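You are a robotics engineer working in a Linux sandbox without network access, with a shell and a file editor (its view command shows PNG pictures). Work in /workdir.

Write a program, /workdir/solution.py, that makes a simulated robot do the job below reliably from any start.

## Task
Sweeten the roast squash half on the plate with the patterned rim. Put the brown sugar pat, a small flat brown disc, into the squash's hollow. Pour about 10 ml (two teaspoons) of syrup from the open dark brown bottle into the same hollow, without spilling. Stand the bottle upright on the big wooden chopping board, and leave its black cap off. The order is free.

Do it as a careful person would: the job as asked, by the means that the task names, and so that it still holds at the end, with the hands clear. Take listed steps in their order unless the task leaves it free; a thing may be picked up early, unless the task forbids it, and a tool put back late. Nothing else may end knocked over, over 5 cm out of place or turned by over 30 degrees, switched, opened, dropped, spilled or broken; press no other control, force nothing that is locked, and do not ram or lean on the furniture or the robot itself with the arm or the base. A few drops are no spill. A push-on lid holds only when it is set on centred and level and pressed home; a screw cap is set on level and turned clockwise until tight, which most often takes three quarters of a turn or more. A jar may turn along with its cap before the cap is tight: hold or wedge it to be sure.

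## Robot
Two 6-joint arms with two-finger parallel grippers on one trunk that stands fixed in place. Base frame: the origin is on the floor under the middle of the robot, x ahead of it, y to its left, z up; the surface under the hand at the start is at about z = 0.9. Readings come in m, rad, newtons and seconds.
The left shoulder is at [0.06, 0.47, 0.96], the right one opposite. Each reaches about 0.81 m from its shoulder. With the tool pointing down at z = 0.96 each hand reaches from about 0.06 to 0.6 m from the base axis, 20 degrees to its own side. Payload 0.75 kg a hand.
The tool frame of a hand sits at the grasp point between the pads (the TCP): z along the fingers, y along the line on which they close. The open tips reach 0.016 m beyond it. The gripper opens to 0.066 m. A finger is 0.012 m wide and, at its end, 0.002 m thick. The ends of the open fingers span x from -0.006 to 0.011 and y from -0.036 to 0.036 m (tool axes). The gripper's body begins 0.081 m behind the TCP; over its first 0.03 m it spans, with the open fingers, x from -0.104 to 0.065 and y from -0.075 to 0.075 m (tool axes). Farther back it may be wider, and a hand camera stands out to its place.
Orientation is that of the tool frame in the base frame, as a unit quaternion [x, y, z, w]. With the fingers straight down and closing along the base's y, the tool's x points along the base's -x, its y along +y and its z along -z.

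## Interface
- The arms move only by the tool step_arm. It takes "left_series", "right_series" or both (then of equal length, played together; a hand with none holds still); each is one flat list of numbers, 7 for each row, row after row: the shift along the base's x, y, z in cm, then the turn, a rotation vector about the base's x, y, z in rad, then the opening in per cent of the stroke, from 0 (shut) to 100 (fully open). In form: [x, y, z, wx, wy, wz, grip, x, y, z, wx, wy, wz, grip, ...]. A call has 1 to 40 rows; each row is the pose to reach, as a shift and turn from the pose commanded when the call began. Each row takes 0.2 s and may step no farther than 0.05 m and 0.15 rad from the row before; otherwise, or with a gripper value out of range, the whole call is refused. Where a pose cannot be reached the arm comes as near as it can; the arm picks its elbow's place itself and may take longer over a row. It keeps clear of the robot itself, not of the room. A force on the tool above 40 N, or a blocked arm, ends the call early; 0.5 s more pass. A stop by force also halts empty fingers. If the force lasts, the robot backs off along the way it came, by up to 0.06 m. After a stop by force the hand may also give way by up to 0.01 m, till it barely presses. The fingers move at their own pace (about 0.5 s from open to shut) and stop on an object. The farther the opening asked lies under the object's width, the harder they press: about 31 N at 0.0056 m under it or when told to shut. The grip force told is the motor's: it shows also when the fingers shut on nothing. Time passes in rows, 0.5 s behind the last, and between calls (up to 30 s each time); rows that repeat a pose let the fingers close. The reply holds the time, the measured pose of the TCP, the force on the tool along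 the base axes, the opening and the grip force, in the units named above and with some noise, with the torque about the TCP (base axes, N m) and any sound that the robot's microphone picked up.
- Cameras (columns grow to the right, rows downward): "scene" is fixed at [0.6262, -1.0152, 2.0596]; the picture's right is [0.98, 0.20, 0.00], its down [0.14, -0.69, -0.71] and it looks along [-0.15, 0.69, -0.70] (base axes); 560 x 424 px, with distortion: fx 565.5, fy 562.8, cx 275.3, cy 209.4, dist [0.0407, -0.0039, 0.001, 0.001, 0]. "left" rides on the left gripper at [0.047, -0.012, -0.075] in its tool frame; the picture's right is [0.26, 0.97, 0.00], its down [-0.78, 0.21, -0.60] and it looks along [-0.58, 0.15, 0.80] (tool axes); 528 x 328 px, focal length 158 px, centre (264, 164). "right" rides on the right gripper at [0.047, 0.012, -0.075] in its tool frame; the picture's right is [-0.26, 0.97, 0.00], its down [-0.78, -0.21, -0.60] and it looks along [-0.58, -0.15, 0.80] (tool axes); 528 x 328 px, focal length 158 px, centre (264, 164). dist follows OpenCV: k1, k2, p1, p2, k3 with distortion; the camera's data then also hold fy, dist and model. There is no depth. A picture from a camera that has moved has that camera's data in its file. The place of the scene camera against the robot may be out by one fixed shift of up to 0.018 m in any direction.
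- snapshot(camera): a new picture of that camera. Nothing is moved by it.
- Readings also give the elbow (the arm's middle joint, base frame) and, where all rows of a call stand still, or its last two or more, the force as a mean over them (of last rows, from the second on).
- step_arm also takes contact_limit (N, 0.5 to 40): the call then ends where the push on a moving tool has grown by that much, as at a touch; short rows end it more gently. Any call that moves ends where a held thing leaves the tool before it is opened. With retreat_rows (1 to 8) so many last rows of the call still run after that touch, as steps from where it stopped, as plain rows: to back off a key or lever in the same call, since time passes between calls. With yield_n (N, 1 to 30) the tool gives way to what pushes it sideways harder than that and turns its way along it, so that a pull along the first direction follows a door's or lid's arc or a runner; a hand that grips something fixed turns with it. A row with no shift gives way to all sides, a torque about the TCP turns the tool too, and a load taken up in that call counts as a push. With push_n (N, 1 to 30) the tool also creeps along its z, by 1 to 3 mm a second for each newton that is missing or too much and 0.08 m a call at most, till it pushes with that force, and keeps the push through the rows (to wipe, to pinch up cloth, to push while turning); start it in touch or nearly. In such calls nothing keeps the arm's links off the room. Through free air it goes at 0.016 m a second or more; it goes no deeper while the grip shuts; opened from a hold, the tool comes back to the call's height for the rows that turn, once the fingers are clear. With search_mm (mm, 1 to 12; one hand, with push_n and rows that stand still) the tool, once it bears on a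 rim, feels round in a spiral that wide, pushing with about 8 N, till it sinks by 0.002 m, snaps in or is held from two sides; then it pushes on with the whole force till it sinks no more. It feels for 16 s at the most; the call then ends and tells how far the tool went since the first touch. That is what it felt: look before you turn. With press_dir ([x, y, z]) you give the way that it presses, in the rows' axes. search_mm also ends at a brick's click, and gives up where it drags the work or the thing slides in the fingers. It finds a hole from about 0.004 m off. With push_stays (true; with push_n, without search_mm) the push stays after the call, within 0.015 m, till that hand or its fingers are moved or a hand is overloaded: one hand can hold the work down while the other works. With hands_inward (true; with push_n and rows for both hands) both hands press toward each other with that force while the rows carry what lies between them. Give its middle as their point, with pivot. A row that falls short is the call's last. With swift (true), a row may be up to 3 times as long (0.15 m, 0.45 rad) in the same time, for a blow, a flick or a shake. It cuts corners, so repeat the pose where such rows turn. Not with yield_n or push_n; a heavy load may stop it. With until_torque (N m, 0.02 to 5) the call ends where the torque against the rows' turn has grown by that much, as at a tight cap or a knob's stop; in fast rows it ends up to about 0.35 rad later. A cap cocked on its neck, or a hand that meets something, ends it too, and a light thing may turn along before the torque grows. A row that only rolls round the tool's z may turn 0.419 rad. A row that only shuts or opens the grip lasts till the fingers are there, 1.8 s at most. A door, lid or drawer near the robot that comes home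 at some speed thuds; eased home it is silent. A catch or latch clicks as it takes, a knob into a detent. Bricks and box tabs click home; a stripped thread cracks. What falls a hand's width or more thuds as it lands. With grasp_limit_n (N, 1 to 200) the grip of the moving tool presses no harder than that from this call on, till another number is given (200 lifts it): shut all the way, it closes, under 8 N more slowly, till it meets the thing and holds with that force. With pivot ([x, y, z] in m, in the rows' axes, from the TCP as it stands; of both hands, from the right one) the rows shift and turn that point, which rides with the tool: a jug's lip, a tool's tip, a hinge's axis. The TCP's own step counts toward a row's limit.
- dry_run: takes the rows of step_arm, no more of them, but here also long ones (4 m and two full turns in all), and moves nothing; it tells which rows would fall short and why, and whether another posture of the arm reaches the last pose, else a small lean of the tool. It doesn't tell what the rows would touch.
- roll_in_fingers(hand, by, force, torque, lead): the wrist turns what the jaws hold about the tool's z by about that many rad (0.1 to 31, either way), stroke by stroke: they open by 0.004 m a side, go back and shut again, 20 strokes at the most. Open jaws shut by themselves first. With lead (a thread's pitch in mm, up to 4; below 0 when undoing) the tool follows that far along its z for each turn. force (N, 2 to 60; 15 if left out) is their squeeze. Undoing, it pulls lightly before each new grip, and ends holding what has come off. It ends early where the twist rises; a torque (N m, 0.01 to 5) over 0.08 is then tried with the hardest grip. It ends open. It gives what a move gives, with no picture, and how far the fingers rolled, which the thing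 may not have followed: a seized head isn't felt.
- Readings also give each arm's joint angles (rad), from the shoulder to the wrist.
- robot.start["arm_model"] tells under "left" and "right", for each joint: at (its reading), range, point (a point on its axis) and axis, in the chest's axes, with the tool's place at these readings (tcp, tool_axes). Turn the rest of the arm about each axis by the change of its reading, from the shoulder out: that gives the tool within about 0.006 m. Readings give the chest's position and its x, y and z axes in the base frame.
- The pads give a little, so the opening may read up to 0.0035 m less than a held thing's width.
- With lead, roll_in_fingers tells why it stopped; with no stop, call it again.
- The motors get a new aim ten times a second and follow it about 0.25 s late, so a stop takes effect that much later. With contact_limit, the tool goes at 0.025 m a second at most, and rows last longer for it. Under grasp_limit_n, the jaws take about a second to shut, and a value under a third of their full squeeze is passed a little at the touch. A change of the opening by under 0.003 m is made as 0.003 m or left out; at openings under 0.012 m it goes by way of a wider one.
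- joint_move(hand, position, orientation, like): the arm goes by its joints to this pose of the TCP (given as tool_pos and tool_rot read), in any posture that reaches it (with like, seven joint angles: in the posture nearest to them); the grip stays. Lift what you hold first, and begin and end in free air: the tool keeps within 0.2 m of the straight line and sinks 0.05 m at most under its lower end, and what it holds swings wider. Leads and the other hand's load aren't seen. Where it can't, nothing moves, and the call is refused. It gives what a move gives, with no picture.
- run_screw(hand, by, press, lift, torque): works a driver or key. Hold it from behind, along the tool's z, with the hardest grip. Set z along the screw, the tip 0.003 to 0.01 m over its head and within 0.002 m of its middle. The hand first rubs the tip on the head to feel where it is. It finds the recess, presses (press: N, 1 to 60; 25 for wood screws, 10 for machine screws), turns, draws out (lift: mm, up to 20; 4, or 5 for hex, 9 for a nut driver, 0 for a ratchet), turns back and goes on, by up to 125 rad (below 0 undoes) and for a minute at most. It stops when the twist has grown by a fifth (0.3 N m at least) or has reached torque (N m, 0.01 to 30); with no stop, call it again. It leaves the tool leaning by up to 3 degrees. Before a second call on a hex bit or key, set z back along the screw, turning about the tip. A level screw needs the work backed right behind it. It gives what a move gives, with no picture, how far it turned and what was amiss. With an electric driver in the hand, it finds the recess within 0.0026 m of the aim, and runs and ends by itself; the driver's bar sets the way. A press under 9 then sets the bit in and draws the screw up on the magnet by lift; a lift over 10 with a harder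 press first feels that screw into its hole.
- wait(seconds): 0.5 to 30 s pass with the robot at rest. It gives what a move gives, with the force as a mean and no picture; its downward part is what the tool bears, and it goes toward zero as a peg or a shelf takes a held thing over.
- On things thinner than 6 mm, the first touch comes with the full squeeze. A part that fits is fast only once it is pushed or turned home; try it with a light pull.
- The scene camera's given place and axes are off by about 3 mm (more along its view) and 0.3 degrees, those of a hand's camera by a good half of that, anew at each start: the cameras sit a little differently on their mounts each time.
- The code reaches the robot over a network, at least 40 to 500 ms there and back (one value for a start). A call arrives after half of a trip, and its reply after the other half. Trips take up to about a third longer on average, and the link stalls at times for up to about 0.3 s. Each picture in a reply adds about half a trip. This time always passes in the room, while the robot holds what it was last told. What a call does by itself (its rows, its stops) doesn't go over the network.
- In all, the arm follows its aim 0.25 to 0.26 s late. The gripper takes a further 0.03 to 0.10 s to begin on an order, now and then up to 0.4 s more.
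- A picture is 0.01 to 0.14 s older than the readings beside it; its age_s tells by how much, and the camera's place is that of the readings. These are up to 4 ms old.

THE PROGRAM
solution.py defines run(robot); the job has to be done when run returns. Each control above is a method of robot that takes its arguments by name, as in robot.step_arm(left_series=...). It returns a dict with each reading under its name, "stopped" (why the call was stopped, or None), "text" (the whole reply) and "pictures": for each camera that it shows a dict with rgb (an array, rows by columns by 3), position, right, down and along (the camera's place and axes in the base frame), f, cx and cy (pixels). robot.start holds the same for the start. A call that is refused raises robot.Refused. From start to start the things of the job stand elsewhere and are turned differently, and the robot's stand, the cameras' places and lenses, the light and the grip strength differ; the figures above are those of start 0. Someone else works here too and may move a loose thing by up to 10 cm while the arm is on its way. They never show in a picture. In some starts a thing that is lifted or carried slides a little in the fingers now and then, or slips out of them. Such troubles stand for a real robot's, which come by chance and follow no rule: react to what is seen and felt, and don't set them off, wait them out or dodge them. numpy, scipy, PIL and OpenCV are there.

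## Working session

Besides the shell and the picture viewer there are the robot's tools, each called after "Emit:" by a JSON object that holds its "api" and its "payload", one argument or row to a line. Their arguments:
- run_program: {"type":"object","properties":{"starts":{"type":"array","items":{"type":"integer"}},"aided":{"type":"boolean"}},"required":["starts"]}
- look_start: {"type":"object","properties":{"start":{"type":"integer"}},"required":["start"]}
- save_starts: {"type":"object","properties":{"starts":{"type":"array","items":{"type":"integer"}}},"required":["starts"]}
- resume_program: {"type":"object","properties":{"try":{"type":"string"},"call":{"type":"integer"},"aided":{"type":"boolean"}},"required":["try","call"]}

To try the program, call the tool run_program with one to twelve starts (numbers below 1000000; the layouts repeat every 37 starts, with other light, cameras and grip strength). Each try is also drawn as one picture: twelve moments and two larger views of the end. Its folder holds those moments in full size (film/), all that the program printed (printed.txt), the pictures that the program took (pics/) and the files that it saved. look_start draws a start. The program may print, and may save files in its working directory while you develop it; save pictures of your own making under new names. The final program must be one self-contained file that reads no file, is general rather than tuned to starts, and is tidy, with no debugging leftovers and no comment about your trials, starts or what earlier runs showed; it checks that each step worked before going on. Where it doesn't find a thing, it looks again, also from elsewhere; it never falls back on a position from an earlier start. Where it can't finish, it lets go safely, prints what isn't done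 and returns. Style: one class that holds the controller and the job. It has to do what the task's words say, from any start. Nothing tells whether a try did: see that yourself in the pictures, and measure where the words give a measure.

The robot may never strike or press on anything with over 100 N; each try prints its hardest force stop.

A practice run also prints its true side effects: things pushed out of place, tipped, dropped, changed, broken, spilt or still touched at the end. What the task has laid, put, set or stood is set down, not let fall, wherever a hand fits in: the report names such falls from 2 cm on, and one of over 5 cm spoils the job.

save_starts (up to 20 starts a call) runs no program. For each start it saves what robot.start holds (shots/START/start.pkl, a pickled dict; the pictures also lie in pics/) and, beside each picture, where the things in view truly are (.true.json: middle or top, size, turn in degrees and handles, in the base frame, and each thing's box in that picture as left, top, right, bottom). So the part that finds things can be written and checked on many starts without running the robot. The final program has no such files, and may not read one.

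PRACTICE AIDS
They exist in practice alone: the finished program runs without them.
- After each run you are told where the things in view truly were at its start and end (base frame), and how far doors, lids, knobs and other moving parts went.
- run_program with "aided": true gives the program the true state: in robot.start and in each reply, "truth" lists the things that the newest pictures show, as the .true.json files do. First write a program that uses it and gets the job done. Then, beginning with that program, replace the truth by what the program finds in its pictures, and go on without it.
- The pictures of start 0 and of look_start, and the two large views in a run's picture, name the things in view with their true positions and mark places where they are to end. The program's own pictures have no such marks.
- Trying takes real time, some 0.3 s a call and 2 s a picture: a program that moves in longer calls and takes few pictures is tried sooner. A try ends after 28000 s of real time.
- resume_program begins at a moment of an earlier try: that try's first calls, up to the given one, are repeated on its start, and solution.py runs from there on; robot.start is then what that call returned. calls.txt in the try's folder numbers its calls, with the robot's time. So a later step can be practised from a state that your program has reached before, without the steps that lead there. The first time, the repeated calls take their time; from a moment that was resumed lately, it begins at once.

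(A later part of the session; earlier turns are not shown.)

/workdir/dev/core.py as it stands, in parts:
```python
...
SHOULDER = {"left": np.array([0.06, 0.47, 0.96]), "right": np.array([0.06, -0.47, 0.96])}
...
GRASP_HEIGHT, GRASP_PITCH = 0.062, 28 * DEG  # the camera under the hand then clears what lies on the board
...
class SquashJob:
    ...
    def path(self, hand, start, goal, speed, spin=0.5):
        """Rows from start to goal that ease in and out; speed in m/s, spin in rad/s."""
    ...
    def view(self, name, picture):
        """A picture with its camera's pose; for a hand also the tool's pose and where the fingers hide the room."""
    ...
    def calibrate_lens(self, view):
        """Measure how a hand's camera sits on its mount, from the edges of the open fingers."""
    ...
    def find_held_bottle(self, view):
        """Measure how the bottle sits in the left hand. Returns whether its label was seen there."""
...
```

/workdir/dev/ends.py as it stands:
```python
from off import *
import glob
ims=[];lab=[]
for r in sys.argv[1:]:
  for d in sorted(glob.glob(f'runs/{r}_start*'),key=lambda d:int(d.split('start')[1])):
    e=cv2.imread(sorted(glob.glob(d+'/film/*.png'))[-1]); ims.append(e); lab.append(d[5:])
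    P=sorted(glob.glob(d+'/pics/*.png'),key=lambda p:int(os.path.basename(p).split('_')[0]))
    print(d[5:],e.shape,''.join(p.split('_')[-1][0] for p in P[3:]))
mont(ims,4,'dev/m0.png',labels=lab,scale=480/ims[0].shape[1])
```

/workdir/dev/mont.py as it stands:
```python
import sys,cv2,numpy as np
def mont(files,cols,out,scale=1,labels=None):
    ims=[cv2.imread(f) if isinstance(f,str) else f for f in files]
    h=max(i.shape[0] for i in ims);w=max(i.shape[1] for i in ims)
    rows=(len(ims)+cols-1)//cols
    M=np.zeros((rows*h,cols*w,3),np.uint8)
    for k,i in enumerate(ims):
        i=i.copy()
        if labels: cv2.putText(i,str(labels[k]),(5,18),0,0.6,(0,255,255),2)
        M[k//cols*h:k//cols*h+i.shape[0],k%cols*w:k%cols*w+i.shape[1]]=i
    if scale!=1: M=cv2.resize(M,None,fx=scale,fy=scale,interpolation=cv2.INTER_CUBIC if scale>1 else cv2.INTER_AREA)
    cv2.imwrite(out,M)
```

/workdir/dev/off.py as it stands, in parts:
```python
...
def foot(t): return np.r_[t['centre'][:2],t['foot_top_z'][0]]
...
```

View /workdir/dev/m0.png

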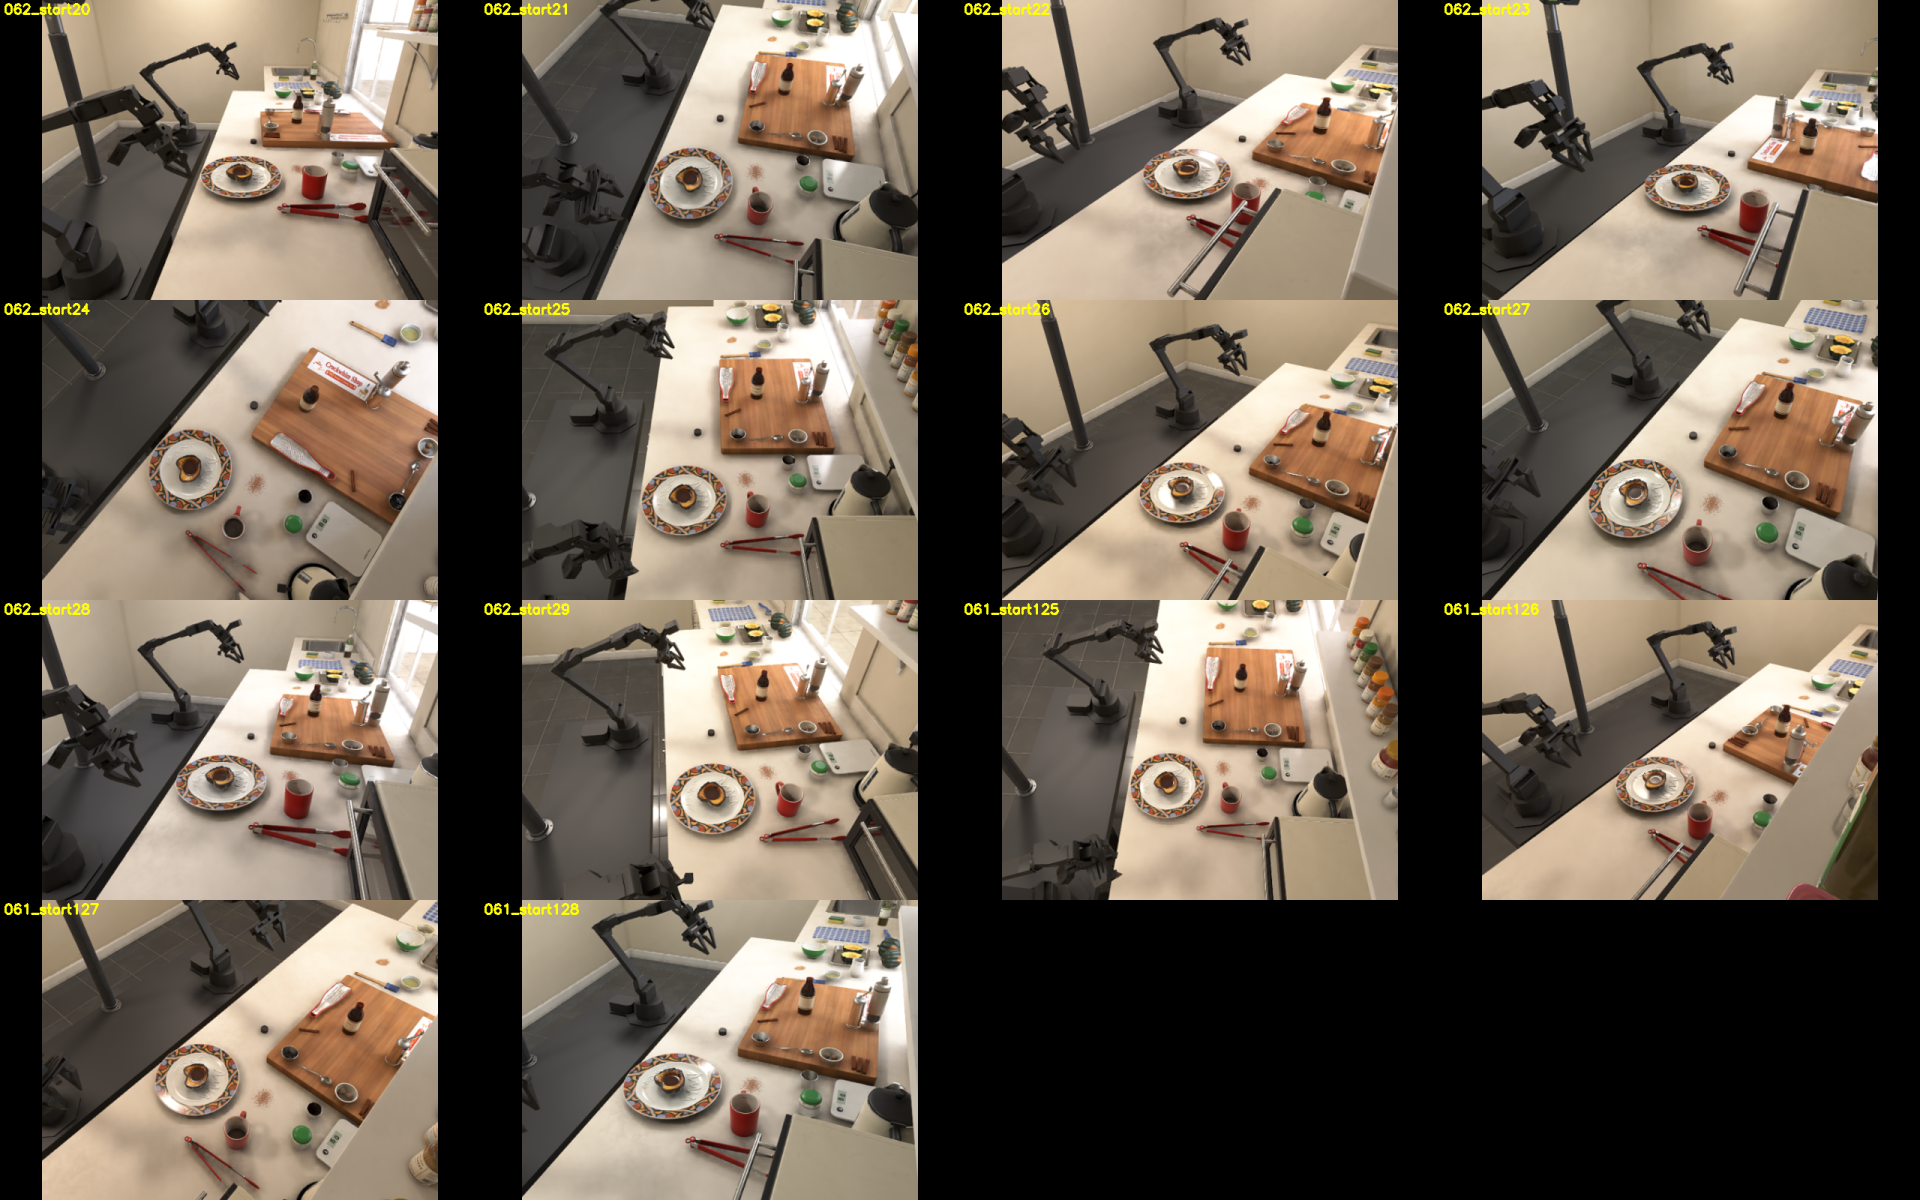

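Emit:
{"api": "run_program", "payload": {
  "starts": [30,31,32,33,34,35,36],
  "aided": false
}}

```text
start 30: the program ran to its end; ended at 264 s after 169 calls; force stops 0; side effects: none; picture: runs/063_start30/film.png
truly, at the start (base frame, m): brown sugar pat middle [0.484, -0.244, 0.905], turned -9.0 degrees; squash top [0.41, -0.05, 0.919], turned -90.0 degrees; maple syrup bottle middle [0.327, 0.192, 0.975], turned -98.0 degrees; roast squash half middle [0.406, -0.057, 0.927], turned -90.0 degrees; butcher block board middle [0.774, 0.483, 0.919], turned -90.0 degrees; patterned plate middle [0.41, -0.05, 0.913], turned -90.0 degrees; syrup bottle cap middle [0.45, 0.3, 0.909], turned -90.0 degrees; steel vanilla cup middle [0.615, 0.232, 0.953], turned -90.0 degrees; mug middle [0.66, -0.11, 0.947], turned 110.0 degrees
truly, at the end (base frame, m): squash top [0.41, -0.05, 0.919], turned -90.0 degrees; maple syrup bottle middle [0.717, 0.494, 1.013], turned -50.0 degrees; roast squash half middle [0.406, -0.057, 0.927], turned -90.0 degrees; butcher block board middle [0.774, 0.483, 0.919], turned -90.0 degrees; syrup bottle cap middle [0.45, 0.3, 0.909], turned -90.0 degrees; spice grater middle [0.576, 0.575, 0.947], turned -93.0 degrees; cinnamon stick middle [0.603, 0.387, 0.942], turned -148.0 degrees; steel vanilla cup middle [0.615, 0.232, 0.953], turned -90.0 degrees; patterned plate middle [0.41, -0.05, 0.913], turned -90.0 degrees
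truly, parts that move: top baking cabinet drawer slides from 0 (shut) to 475 (open) mm: 0 at the start, 0 to 0 on the way, 0 at the end; toaster oven door turns from 0 (shut) to 88 (open) degrees: -0 at the start, -0 to -0 on the way, -0 at the end; second baking cabinet drawer slides from 0 (shut) to 475 (open) mm: 0 at the start, 0 to 0 on the way, 0 at the end; dial turns from 0 (shut) to 355 (open) degrees: 0 at the start, 0 to 0 on the way, 0 at the end; kettle switch turns from 0 (shut) to 14 (open) degrees: 0 at the start, 0 to 0 on the way, 0 at the end; kitchen scale tare button slides from 0 (shut) to 2 (open) mm: -0 at the start, -0 to -0 on the way, -0 at the end; mill crank turns from 0 (shut) to 360 (open) degrees: 0 at the start, 0 to 0 on the way, 0 at the end; pepper mill plunger slides from 0 (shut) to 16 (open) mm: -0 at the start, -0 to -0 on the way, -0 at the end

start 31: the program ran to its end; ended at 229 s after 155 calls; force stops 0; side effects: none; picture: runs/063_start31/film.png
truly, at the start (base frame, m): brown sugar pat middle [0.425, -0.244, 0.905], turned -58.0 degrees; squash top [0.41, -0.05, 0.919], turned -90.0 degrees; maple syrup bottle middle [0.365, 0.267, 0.975], turned 148.0 degrees; roast squash half middle [0.406, -0.057, 0.927], turned -90.0 degrees; butcher block board middle [0.774, 0.483, 0.919], turned -90.0 degrees; syrup bottle cap middle [0.45, 0.3, 0.909], turned -90.0 degrees; patterned plate middle [0.41, -0.05, 0.913], turned -90.0 degrees; steel vanilla cup middle [0.615, 0.232, 0.953], turned -90.0 degrees; cinnamon stick middle [0.603, 0.387, 0.942], turned -148.0 degrees; top baking cabinet drawer middle [0.477, -0.42, 0.779], slid to 0.0 (shut 0.0, open 0.475)
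truly, at the end (base frame, m): squash top [0.409, -0.051, 0.919], turned -89.0 degrees; maple syrup bottle middle [0.716, 0.504, 1.013], turned -176.0 degrees; roast squash half middle [0.405, -0.058, 0.927], turned -89.0 degrees; butcher block board middle [0.774, 0.483, 0.919], turned -90.0 degrees; syrup bottle cap middle [0.45, 0.3, 0.909], turned -90.0 degrees; spice grater middle [0.576, 0.575, 0.947], turned -93.0 degrees; cinnamon stick middle [0.603, 0.387, 0.942], turned -148.0 degrees; steel vanilla cup middle [0.615, 0.232, 0.953], turned -90.0 degrees; patterned plate middle [0.41, -0.05, 0.913], turned -90.0 degrees
truly, parts that move: top baking cabinet drawer slides from 0 (shut) to 475 (open) mm: 0 at the start, 0 to 0 on the way, 0 at the end; toaster oven door turns from 0 (shut) to 88 (open) degrees: -0 at the start, -0 to -0 on the way, -0 at the end; dial turns from 0 (shut) to 355 (open) degrees: 0 at the start, 0 to 0 on the way, 0 at the end; mill crank turns from 0 (shut) to 360 (open) degrees: 0 at the start, 0 to 0 on the way, 0 at the end; pepper mill plunger slides from 0 (shut) to 16 (open) mm: -0 at the start, -0 to -0 on the way, -0 at the end

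start 32: the program ran to its end; ended at 360 s after 195 calls; force stops 0; side effects: none; picture: runs/063_start32/film.png
truly, at the start (base frame, m): brown sugar pat middle [0.359, -0.393, 0.905], turned -49.0 degrees; squash top [0.41, -0.05, 0.919], turned -90.0 degrees; maple syrup bottle middle [0.482, 0.162, 0.975], turned 114.0 degrees; roast squash half middle [0.406, -0.057, 0.927], turned -90.0 degrees; butcher block board middle [0.774, 0.483, 0.919], turned -90.0 degrees; patterned plate middle [0.41, -0.05, 0.913], turned -90.0 degrees; syrup bottle cap middle [0.45, 0.3, 0.909], turned -90.0 degrees; steel vanilla cup middle [0.615, 0.232, 0.953], turned -90.0 degrees; cinnamon stick middle [0.603, 0.387, 0.942], turned -148.0 degrees; mug middle [0.66, -0.11, 0.947], turned 110.0 degrees
truly, at the end (base frame, m): squash top [0.408, -0.049, 0.919], turned -90.0 degrees; maple syrup bottle middle [0.717, 0.5, 1.013], turned 162.0 degrees; roast squash half middle [0.405, -0.057, 0.927], turned -90.0 degrees; butcher block board middle [0.774, 0.483, 0.919], turned -90.0 degrees; syrup bottle cap middle [0.45, 0.3, 0.909], turned -90.0 degrees; spice grater middle [0.576, 0.575, 0.947], turned -93.0 degrees; cinnamon stick middle [0.603, 0.387, 0.942], turned -148.0 degrees; steel vanilla cup middle [0.615, 0.232, 0.953], turned -90.0 degrees; patterned plate middle [0.41, -0.05, 0.913], turned -90.0 degrees
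truly, parts that move: top baking cabinet drawer slides from 0 (shut) to 475 (open) mm: 0 at the start, 0 to 0 on the way, 0 at the end; dial turns from 0 (shut) to 355 (open) degrees: 0 at the start, 0 to 0 on the way, 0 at the end; kitchen scale tare button slides from 0 (shut) to 2 (open) mm: -0 at the start, -0 to -0 on the way, -0 at the end; mill crank turns from 0 (shut) to 360 (open) degrees: 0 at the start, 0 to 0 on the way, 0 at the end; pepper mill plunger slides from 0 (shut) to 16 (open) mm: -0 at the start, -0 to -0 on the way, -0 at the end

start 33: the program ran to its end; ended at 206 s after 165 calls; force stops 0; side effects: none; picture: runs/063_start33/film.png
truly, at the start (base frame, m): brown sugar pat middle [0.448, -0.333, 0.905], turned -36.0 degrees; squash top [0.41, -0.15, 0.919], turned -90.0 degrees; maple syrup bottle middle [0.406, 0.065, 0.975], turned -103.0 degrees; roast squash half middle [0.406, -0.157, 0.927], turned -90.0 degrees; butcher block board middle [0.774, 0.383, 0.919], turned -90.0 degrees; patterned plate middle [0.41, -0.15, 0.913], turned -90.0 degrees; syrup bottle cap middle [0.45, 0.2, 0.909], turned -90.0 degrees; steel vanilla cup middle [0.615, 0.132, 0.953], turned -90.0 degrees; mug middle [0.66, -0.21, 0.947], turned 110.0 degrees; cinnamon stick middle [0.603, 0.287, 0.942], turned -148.0 degrees
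truly, at the end (base frame, m): squash top [0.41, -0.15, 0.919], turned -90.0 degrees; maple syrup bottle middle [0.713, 0.394, 1.013], turned -58.0 degrees; roast squash half middle [0.406, -0.157, 0.927], turned -90.0 degrees; butcher block board middle [0.774, 0.383, 0.919], turned -90.0 degrees; spice grater middle [0.577, 0.475, 0.947], turned -93.0 degrees; patterned plate middle [0.41, -0.15, 0.913], turned -90.0 degrees; cinnamon stick middle [0.603, 0.287, 0.942], turned -148.0 degrees; syrup bottle cap middle [0.45, 0.2, 0.909], turned -90.0 degrees
truly, parts that move: top baking cabinet drawer slides from 0 (shut) to 475 (open) mm: 0 at the start, 0 to 0 on the way, 0 at the end; toaster oven door turns from 0 (shut) to 88 (open) degrees: -0 at the start, -0 to -0 on the way, -0 at the end; dial turns from 0 (shut) to 355 (open) degrees: 0 at the start, 0 to 0 on the way, 0 at the end; kitchen scale tare button slides from 0 (shut) to 2 (open) mm: -0 at the start, -0 to -0 on the way, -0 at the end; mill crank turns from 0 (shut) to 360 (open) degrees: 0 at the start, 0 to 0 on the way, 0 at the end; pepper mill plunger slides from 0 (shut) to 16 (open) mm: -0 at the start, -0 to -0 on the way, -0 at the end

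start 34: the program ran to its end; ended at 207 s after 171 calls; force stops 0; side effects: none; picture: runs/063_start34/film.png
truly, at the start (base frame, m): brown sugar pat middle [0.428, -0.265, 0.905], turned 150.0 degrees; squash top [0.41, -0.05, 0.919], turned -90.0 degrees; maple syrup bottle middle [0.476, 0.209, 0.975], turned -148.0 degrees; roast squash half middle [0.406, -0.057, 0.927], turned -90.0 degrees; butcher block board middle [0.774, 0.483, 0.919], turned -90.0 degrees; patterned plate middle [0.41, -0.05, 0.913], turned -90.0 degrees; syrup bottle cap middle [0.45, 0.3, 0.909], turned -90.0 degrees; steel vanilla cup middle [0.615, 0.232, 0.953], turned -90.0 degrees; cinnamon stick middle [0.603, 0.387, 0.942], turned -148.0 degrees; mug middle [0.66, -0.11, 0.947], turned 110.0 degrees
truly, at the end (base frame, m): squash top [0.409, -0.05, 0.919], turned -88.0 degrees; maple syrup bottle middle [0.717, 0.497, 1.013], turned -107.0 degrees; roast squash half middle [0.405, -0.058, 0.927], turned -88.0 degrees; butcher block board middle [0.774, 0.483, 0.919], turned -90.0 degrees; syrup bottle cap middle [0.45, 0.3, 0.909], turned -90.0 degrees; spice grater middle [0.576, 0.575, 0.947], turned -93.0 degrees; cinnamon stick middle [0.603, 0.387, 0.942], turned -148.0 degrees; top baking cabinet drawer middle [0.477, -0.42, 0.779], slid to 0.0 (shut 0.0, open 0.475); steel vanilla cup middle [0.615, 0.232, 0.953], turned -90.0 degrees; patterned plate middle [0.41, -0.05, 0.913], turned -90.0 degrees
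truly, parts that move: top baking cabinet drawer slides from 0 (shut) to 475 (open) mm: 0 at the start, 0 to 0 on the way, 0 at the end; second baking cabinet drawer slides from 0 (shut) to 475 (open) mm: 0 at the start, 0 to 0 on the way, 0 at the end; toaster oven door turns from 0 (shut) to 88 (open) degrees: -0 at the start, -0 to -0 on the way, -0 at the end; dial turns from 0 (shut) to 355 (open) degrees: 0 at the start, 0 to 0 on the way, 0 at the end; kitchen scale tare button slides from 0 (shut) to 2 (open) mm: -0 at the start, -0 to -0 on the way, -0 at the end; mill hatch turns from 0 (shut) to 40 (open) degrees: 0 at the start, 0 to 0 on the way, 0 at the end; mill crank turns from 0 (shut) to 360 (open) degrees: 0 at the start, 0 to 0 on the way, 0 at the end; pepper mill plunger slides from 0 (shut) to 16 (open) mm: -0 at the start, -0 to -0 on the way, -0 at the end

start 35: the program ran to its end; ended at 267 s after 169 calls; force stops 0; side effects: none; picture: runs/063_start35/film.png
truly, at the start (base frame, m): brown sugar pat middle [0.4, -0.368, 0.905], turned -47.0 degrees; squash top [0.41, -0.1, 0.919], turned -90.0 degrees; maple syrup bottle middle [0.352, 0.141, 0.975], turned -71.0 degrees; roast squash half middle [0.406, -0.107, 0.927], turned -90.0 degrees; butcher block board middle [0.811, 0.411, 0.919], turned 0.0 degrees; patterned plate middle [0.41, -0.1, 0.913], turned -90.0 degrees; syrup bottle cap middle [0.45, 0.25, 0.909], turned -90.0 degrees
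truly, at the end (base frame, m): squash top [0.409, -0.1, 0.919], turned -90.0 degrees; maple syrup bottle middle [0.661, 0.393, 1.013], turned -30.0 degrees; roast squash half middle [0.405, -0.107, 0.927], turned -90.0 degrees; butcher block board middle [0.811, 0.411, 0.919], turned 0.0 degrees; syrup bottle cap middle [0.45, 0.25, 0.909], turned -90.0 degrees; patterned plate middle [0.41, -0.1, 0.913], turned -90.0 degrees; top baking cabinet drawer middle [0.477, -0.47, 0.779], slid to 0.0 (shut 0.0, open 0.475); sign card middle [0.669, 0.587, 0.938], turned -1.0 degrees
truly, parts that move: top baking cabinet drawer slides from 0 (shut) to 475 (open) mm: 0 at the start, 0 to 0 on the way, 0 at the end; second baking cabinet drawer slides from 0 (shut) to 475 (open) mm: 0 at the start, 0 to 0 on the way, 0 at the end; toaster oven door turns from 0 (shut) to 88 (open) degrees: -0 at the start, -0 to -0 on the way, -0 at the end; third baking cabinet drawer slides from 0 (shut) to 475 (open) mm: 0 at the start, 0 to 0 on the way, 0 at the end; dial turns from 0 (shut) to 355 (open) degrees: 0 at the start, 0 to 0 on the way, 0 at the end; kitchen scale tare button slides from 0 (shut) to 2 (open) mm: -0 at the start, -0 to -0 on the way, -0 at the end; mill crank turns from 0 (shut) to 360 (open) degrees: 0 at the start, 0 to 0 on the way, 0 at the end; mill hatch turns from 0 (shut) to 40 (open) degrees: 0 at the start, 0 to 0 on the way, 0 at the end

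start 36: the program ran to its end; ended at 200 s after 152 calls; force stops 0; side effects: none; picture: runs/063_start36/film.png
truly, at the start (base frame, m): brown sugar pat middle [0.281, -0.313, 0.905], turned -177.0 degrees; squash top [0.41, -0.05, 0.919], turned -90.0 degrees; maple syrup bottle middle [0.38, 0.222, 0.975], turned -174.0 degrees; roast squash half middle [0.406, -0.057, 0.927], turned -90.0 degrees; butcher block board middle [0.743, 0.497, 0.919], turned -88.0 degrees; patterned plate middle [0.41, -0.05, 0.913], turned -90.0 degrees; syrup bottle cap middle [0.45, 0.3, 0.909], turned -90.0 degrees; steel vanilla cup middle [0.593, 0.24, 0.953], turned -88.0 degrees; top baking cabinet drawer middle [0.477, -0.42, 0.779], slid to 0.0 (shut 0.0, open 0.475)
truly, at the end (base frame, m): squash top [0.409, -0.051, 0.919], turned -89.0 degrees; maple syrup bottle middle [0.698, 0.56, 1.013], turned -126.0 degrees; roast squash half middle [0.405, -0.058, 0.927], turned -89.0 degrees; butcher block board middle [0.743, 0.497, 0.919], turned -88.0 degrees; spice grater middle [0.542, 0.582, 0.947], turned -91.0 degrees; cinnamon stick middle [0.575, 0.395, 0.942], turned -146.0 degrees; syrup bottle cap middle [0.45, 0.3, 0.909], turned -90.0 degrees; steel vanilla cup middle [0.593, 0.24, 0.953], turned -88.0 degrees; patterned plate middle [0.41, -0.05, 0.913], turned -90.0 degrees
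truly, parts that move: top baking cabinet drawer slides from 0 (shut) to 475 (open) mm: 0 at the start, 0 to 0 on the way, 0 at the end; second baking cabinet drawer slides from 0 (shut) to 475 (open) mm: 0 at the start, 0 to 0 on the way, 0 at the end; dial turns from 0 (shut) to 355 (open) degrees: 0 at the start, 0 to 0 on the way, 0 at the end; mill crank turns from 0 (shut) to 360 (open) degrees: 0 at the start, 0 to 0 on the way, 0 at the end; mill hatch turns from 0 (shut) to 40 (open) degrees: 0 at the start, 0 to 0 on the way, 0 at the end; pepper mill plunger slides from 0 (shut) to 16 (open) mm: -0 at the start, -0 to -0 on the way, -0 at the end
```

```bash
cd /workdir && python3 dev/ev.py 063; cp dev/m0.png dev/m1.png; python3 dev/ends.py 063; cp dev/m0.png dev/m2.png; python3 - <<'EOF'
import sys; sys.path.insert(0,'dev')
from off import *
import glob
P=sorted(glob.glob('runs/062_start27/pics/*_right.png'))[1:11]
mont([cv2.imread(p) for p in P],4,'dev/m0.png',labels=[os.path.basename(p) for p in P],scale=0.9)
EOF
```

```text
063_start30 '' True dry 4.2 ml: 2.6 4.5 6.2 8.8 8.6
063_start31 '' True dry 3.7 ml: 1.3 3.5 5.2 8.0 9.1 8.7
063_start32 '' True dry 3.5 ml: 0.8 2.5 4.4 6.8 7.2 11.0 11.1
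063_start33 '' True dry 3.9 ml: 2.4 4.2 6.3 8.1 10.2 10.1
063_start34 '' True dry 3.7 ml: 2.3 3.9 5.9 8.1 9.8 9.9
063_start35 '' True dry 3.8 ml: 1.1 3.0 5.2 7.1 9.4 9.5
063_start30 (400, 640, 3) ssrrrrrrrrrrrrrlslllllllrllrlrlrlrlrlrlrlrlrlrlrlrlrlrlrlrlrlrslll
063_start31 (400, 640, 3) ssrrrrrrrrrlsllllllrllrlrlrlrlrlrlrlrlrlrlrlrlrlrlrlrlrlrslll
063_start32 (400, 640, 3) ssrrrrrrrrlsllllllllsllllllrllrlrlrlrlrlrlrlrlrlrlrlrlrlrlrlrlrlrslll
063_start33 (400, 640, 3) ssrrrrrrrrrlsllllllrllrlrlrlrlrlrlrlrlrlrlrlrlrlrlrlrlrlrlrlrslll
063_start34 (400, 640, 3) ssrrrrrrrrrrrrlslllllllrllrlrlrlrlrlrlrlrlrlrlrlrlrlrlrlrlrlrslll
063_start35 (400, 640, 3) ssrrrrrrrrrrlsllllllllrllrlrlrlrlrlrlrlrlrlrlrlrlrlrlrlrlrlrlrslll
063_start36 (400, 640, 3) ssrrrrrrrrrlsllllllrllrlrlrlrlrlrlrlrlrlrlrlrlrlrlrlrlrlrslll
Traceback (most recent call last):
  File "/workdir/dev/ev.py", line 22, in <module>
    J.plate=J.find_plate(J.view('scene',pic(sc[0])),np.array([0.42,-0.15,0.9]),0.35); J.hollow=J.plate+HOLLOW_FLOOR*UP
                                                                                               ~~~~~~~^~~~~~~~~~~~~~~~
TypeError: unsupported operand type(s) for +: 'NoneType' and 'float'
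```

```bash
cd /workdir && cp dev/m0.png dev/m3.png && sed -i "s/pic(sc\[0\])/pic(sc[2])/" dev/ev.py && python3 dev/ev.py 063 && cp dev/m0.png dev/m1.png && python3 - <<'EOF'
import sys; sys.path.insert(0,'dev')
from off import *
import glob
def pic(p):
    x=json.load(open(p[:-4]+'.json')); x['rgb']=cv2.imread(p)[...,::-1].copy(); return x
# how high the fingers hold the bottle in each left picture, all final tries
for d in sorted(glob.glob('runs/06[123]_start*'),key=lambda d:int(d.split('start')[1])):
    P=sorted(glob.glob(d+'/pics/*_left.png'))
    J=SquashJob.__new__(SquashJob); J.state={'left_gripper_width':0.066}
    J.lens_shift={h:np.zeros(3) for h in SHOULDER}; J.lean={h:np.zeros(3) for h in SHOULDER}
    J.calibrate_lens(J.view('left',pic(P[0]))); J.state={'left_gripper_width':0.054}
    a=np.array([-np.cos(GRASP_PITCH),0,-np.sin(GRASP_PITCH)]); J.held=SimpleNamespace(foot=-GRASP_HEIGHT*a,axis=a)
    H=[]
    for p in P[6:-1]:
        H.append(str(round(-1000*J.held.foot@J.held.axis)) if J.find_held_bottle(J.view('left',pic(p))) else '-')
    print(d[5:],' '.join(H))
P=sorted(glob.glob('runs/063_start32/pics/*_left.png'))
mont([cv2.imread(p) for p in P[6:10]+P[14:16]+P[-6:]],4,'dev/m0.png',labels=[os.path.basename(p) for p in P[6:10]+P[14:16]+P[-6:]],scale=0.8)
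EOF
```

```text
063_start30 '' True dry 4.2 ml: 2.6 4.6 6.3 8.9 8.7
063_start31 '' True dry 3.7 ml: 1.3 3.5 5.2 8.1 9.1 8.6
063_start32 '' True dry 3.5 ml: 0.8 2.5 4.4 6.8 7.2 11.0 11.1
063_start33 '' True dry 3.9 ml: 2.3 4.3 6.3 8.2 10.2 10.2
063_start34 '' True dry 3.7 ml: 2.3 3.9 6.0 8.1 9.8 9.9
063_start35 '' True dry 3.7 ml: 1.2 3.0 5.3 7.1 9.5 9.5Traceback (most recent call last):
  File "/workdir/dev/ev.py", line 22, in <module>
    J.plate=J.find_plate(J.view('scene',pic(sc[2])),np.array([0.42,-0.15,0.9]),0.35); J.hollow=J.plate+HOLLOW_FLOOR*UP
                                                                                               ~~~~~~~^~~~~~~~~~~~~~~~
TypeError: unsupported operand type(s) for +: 'NoneType' and 'float'
```

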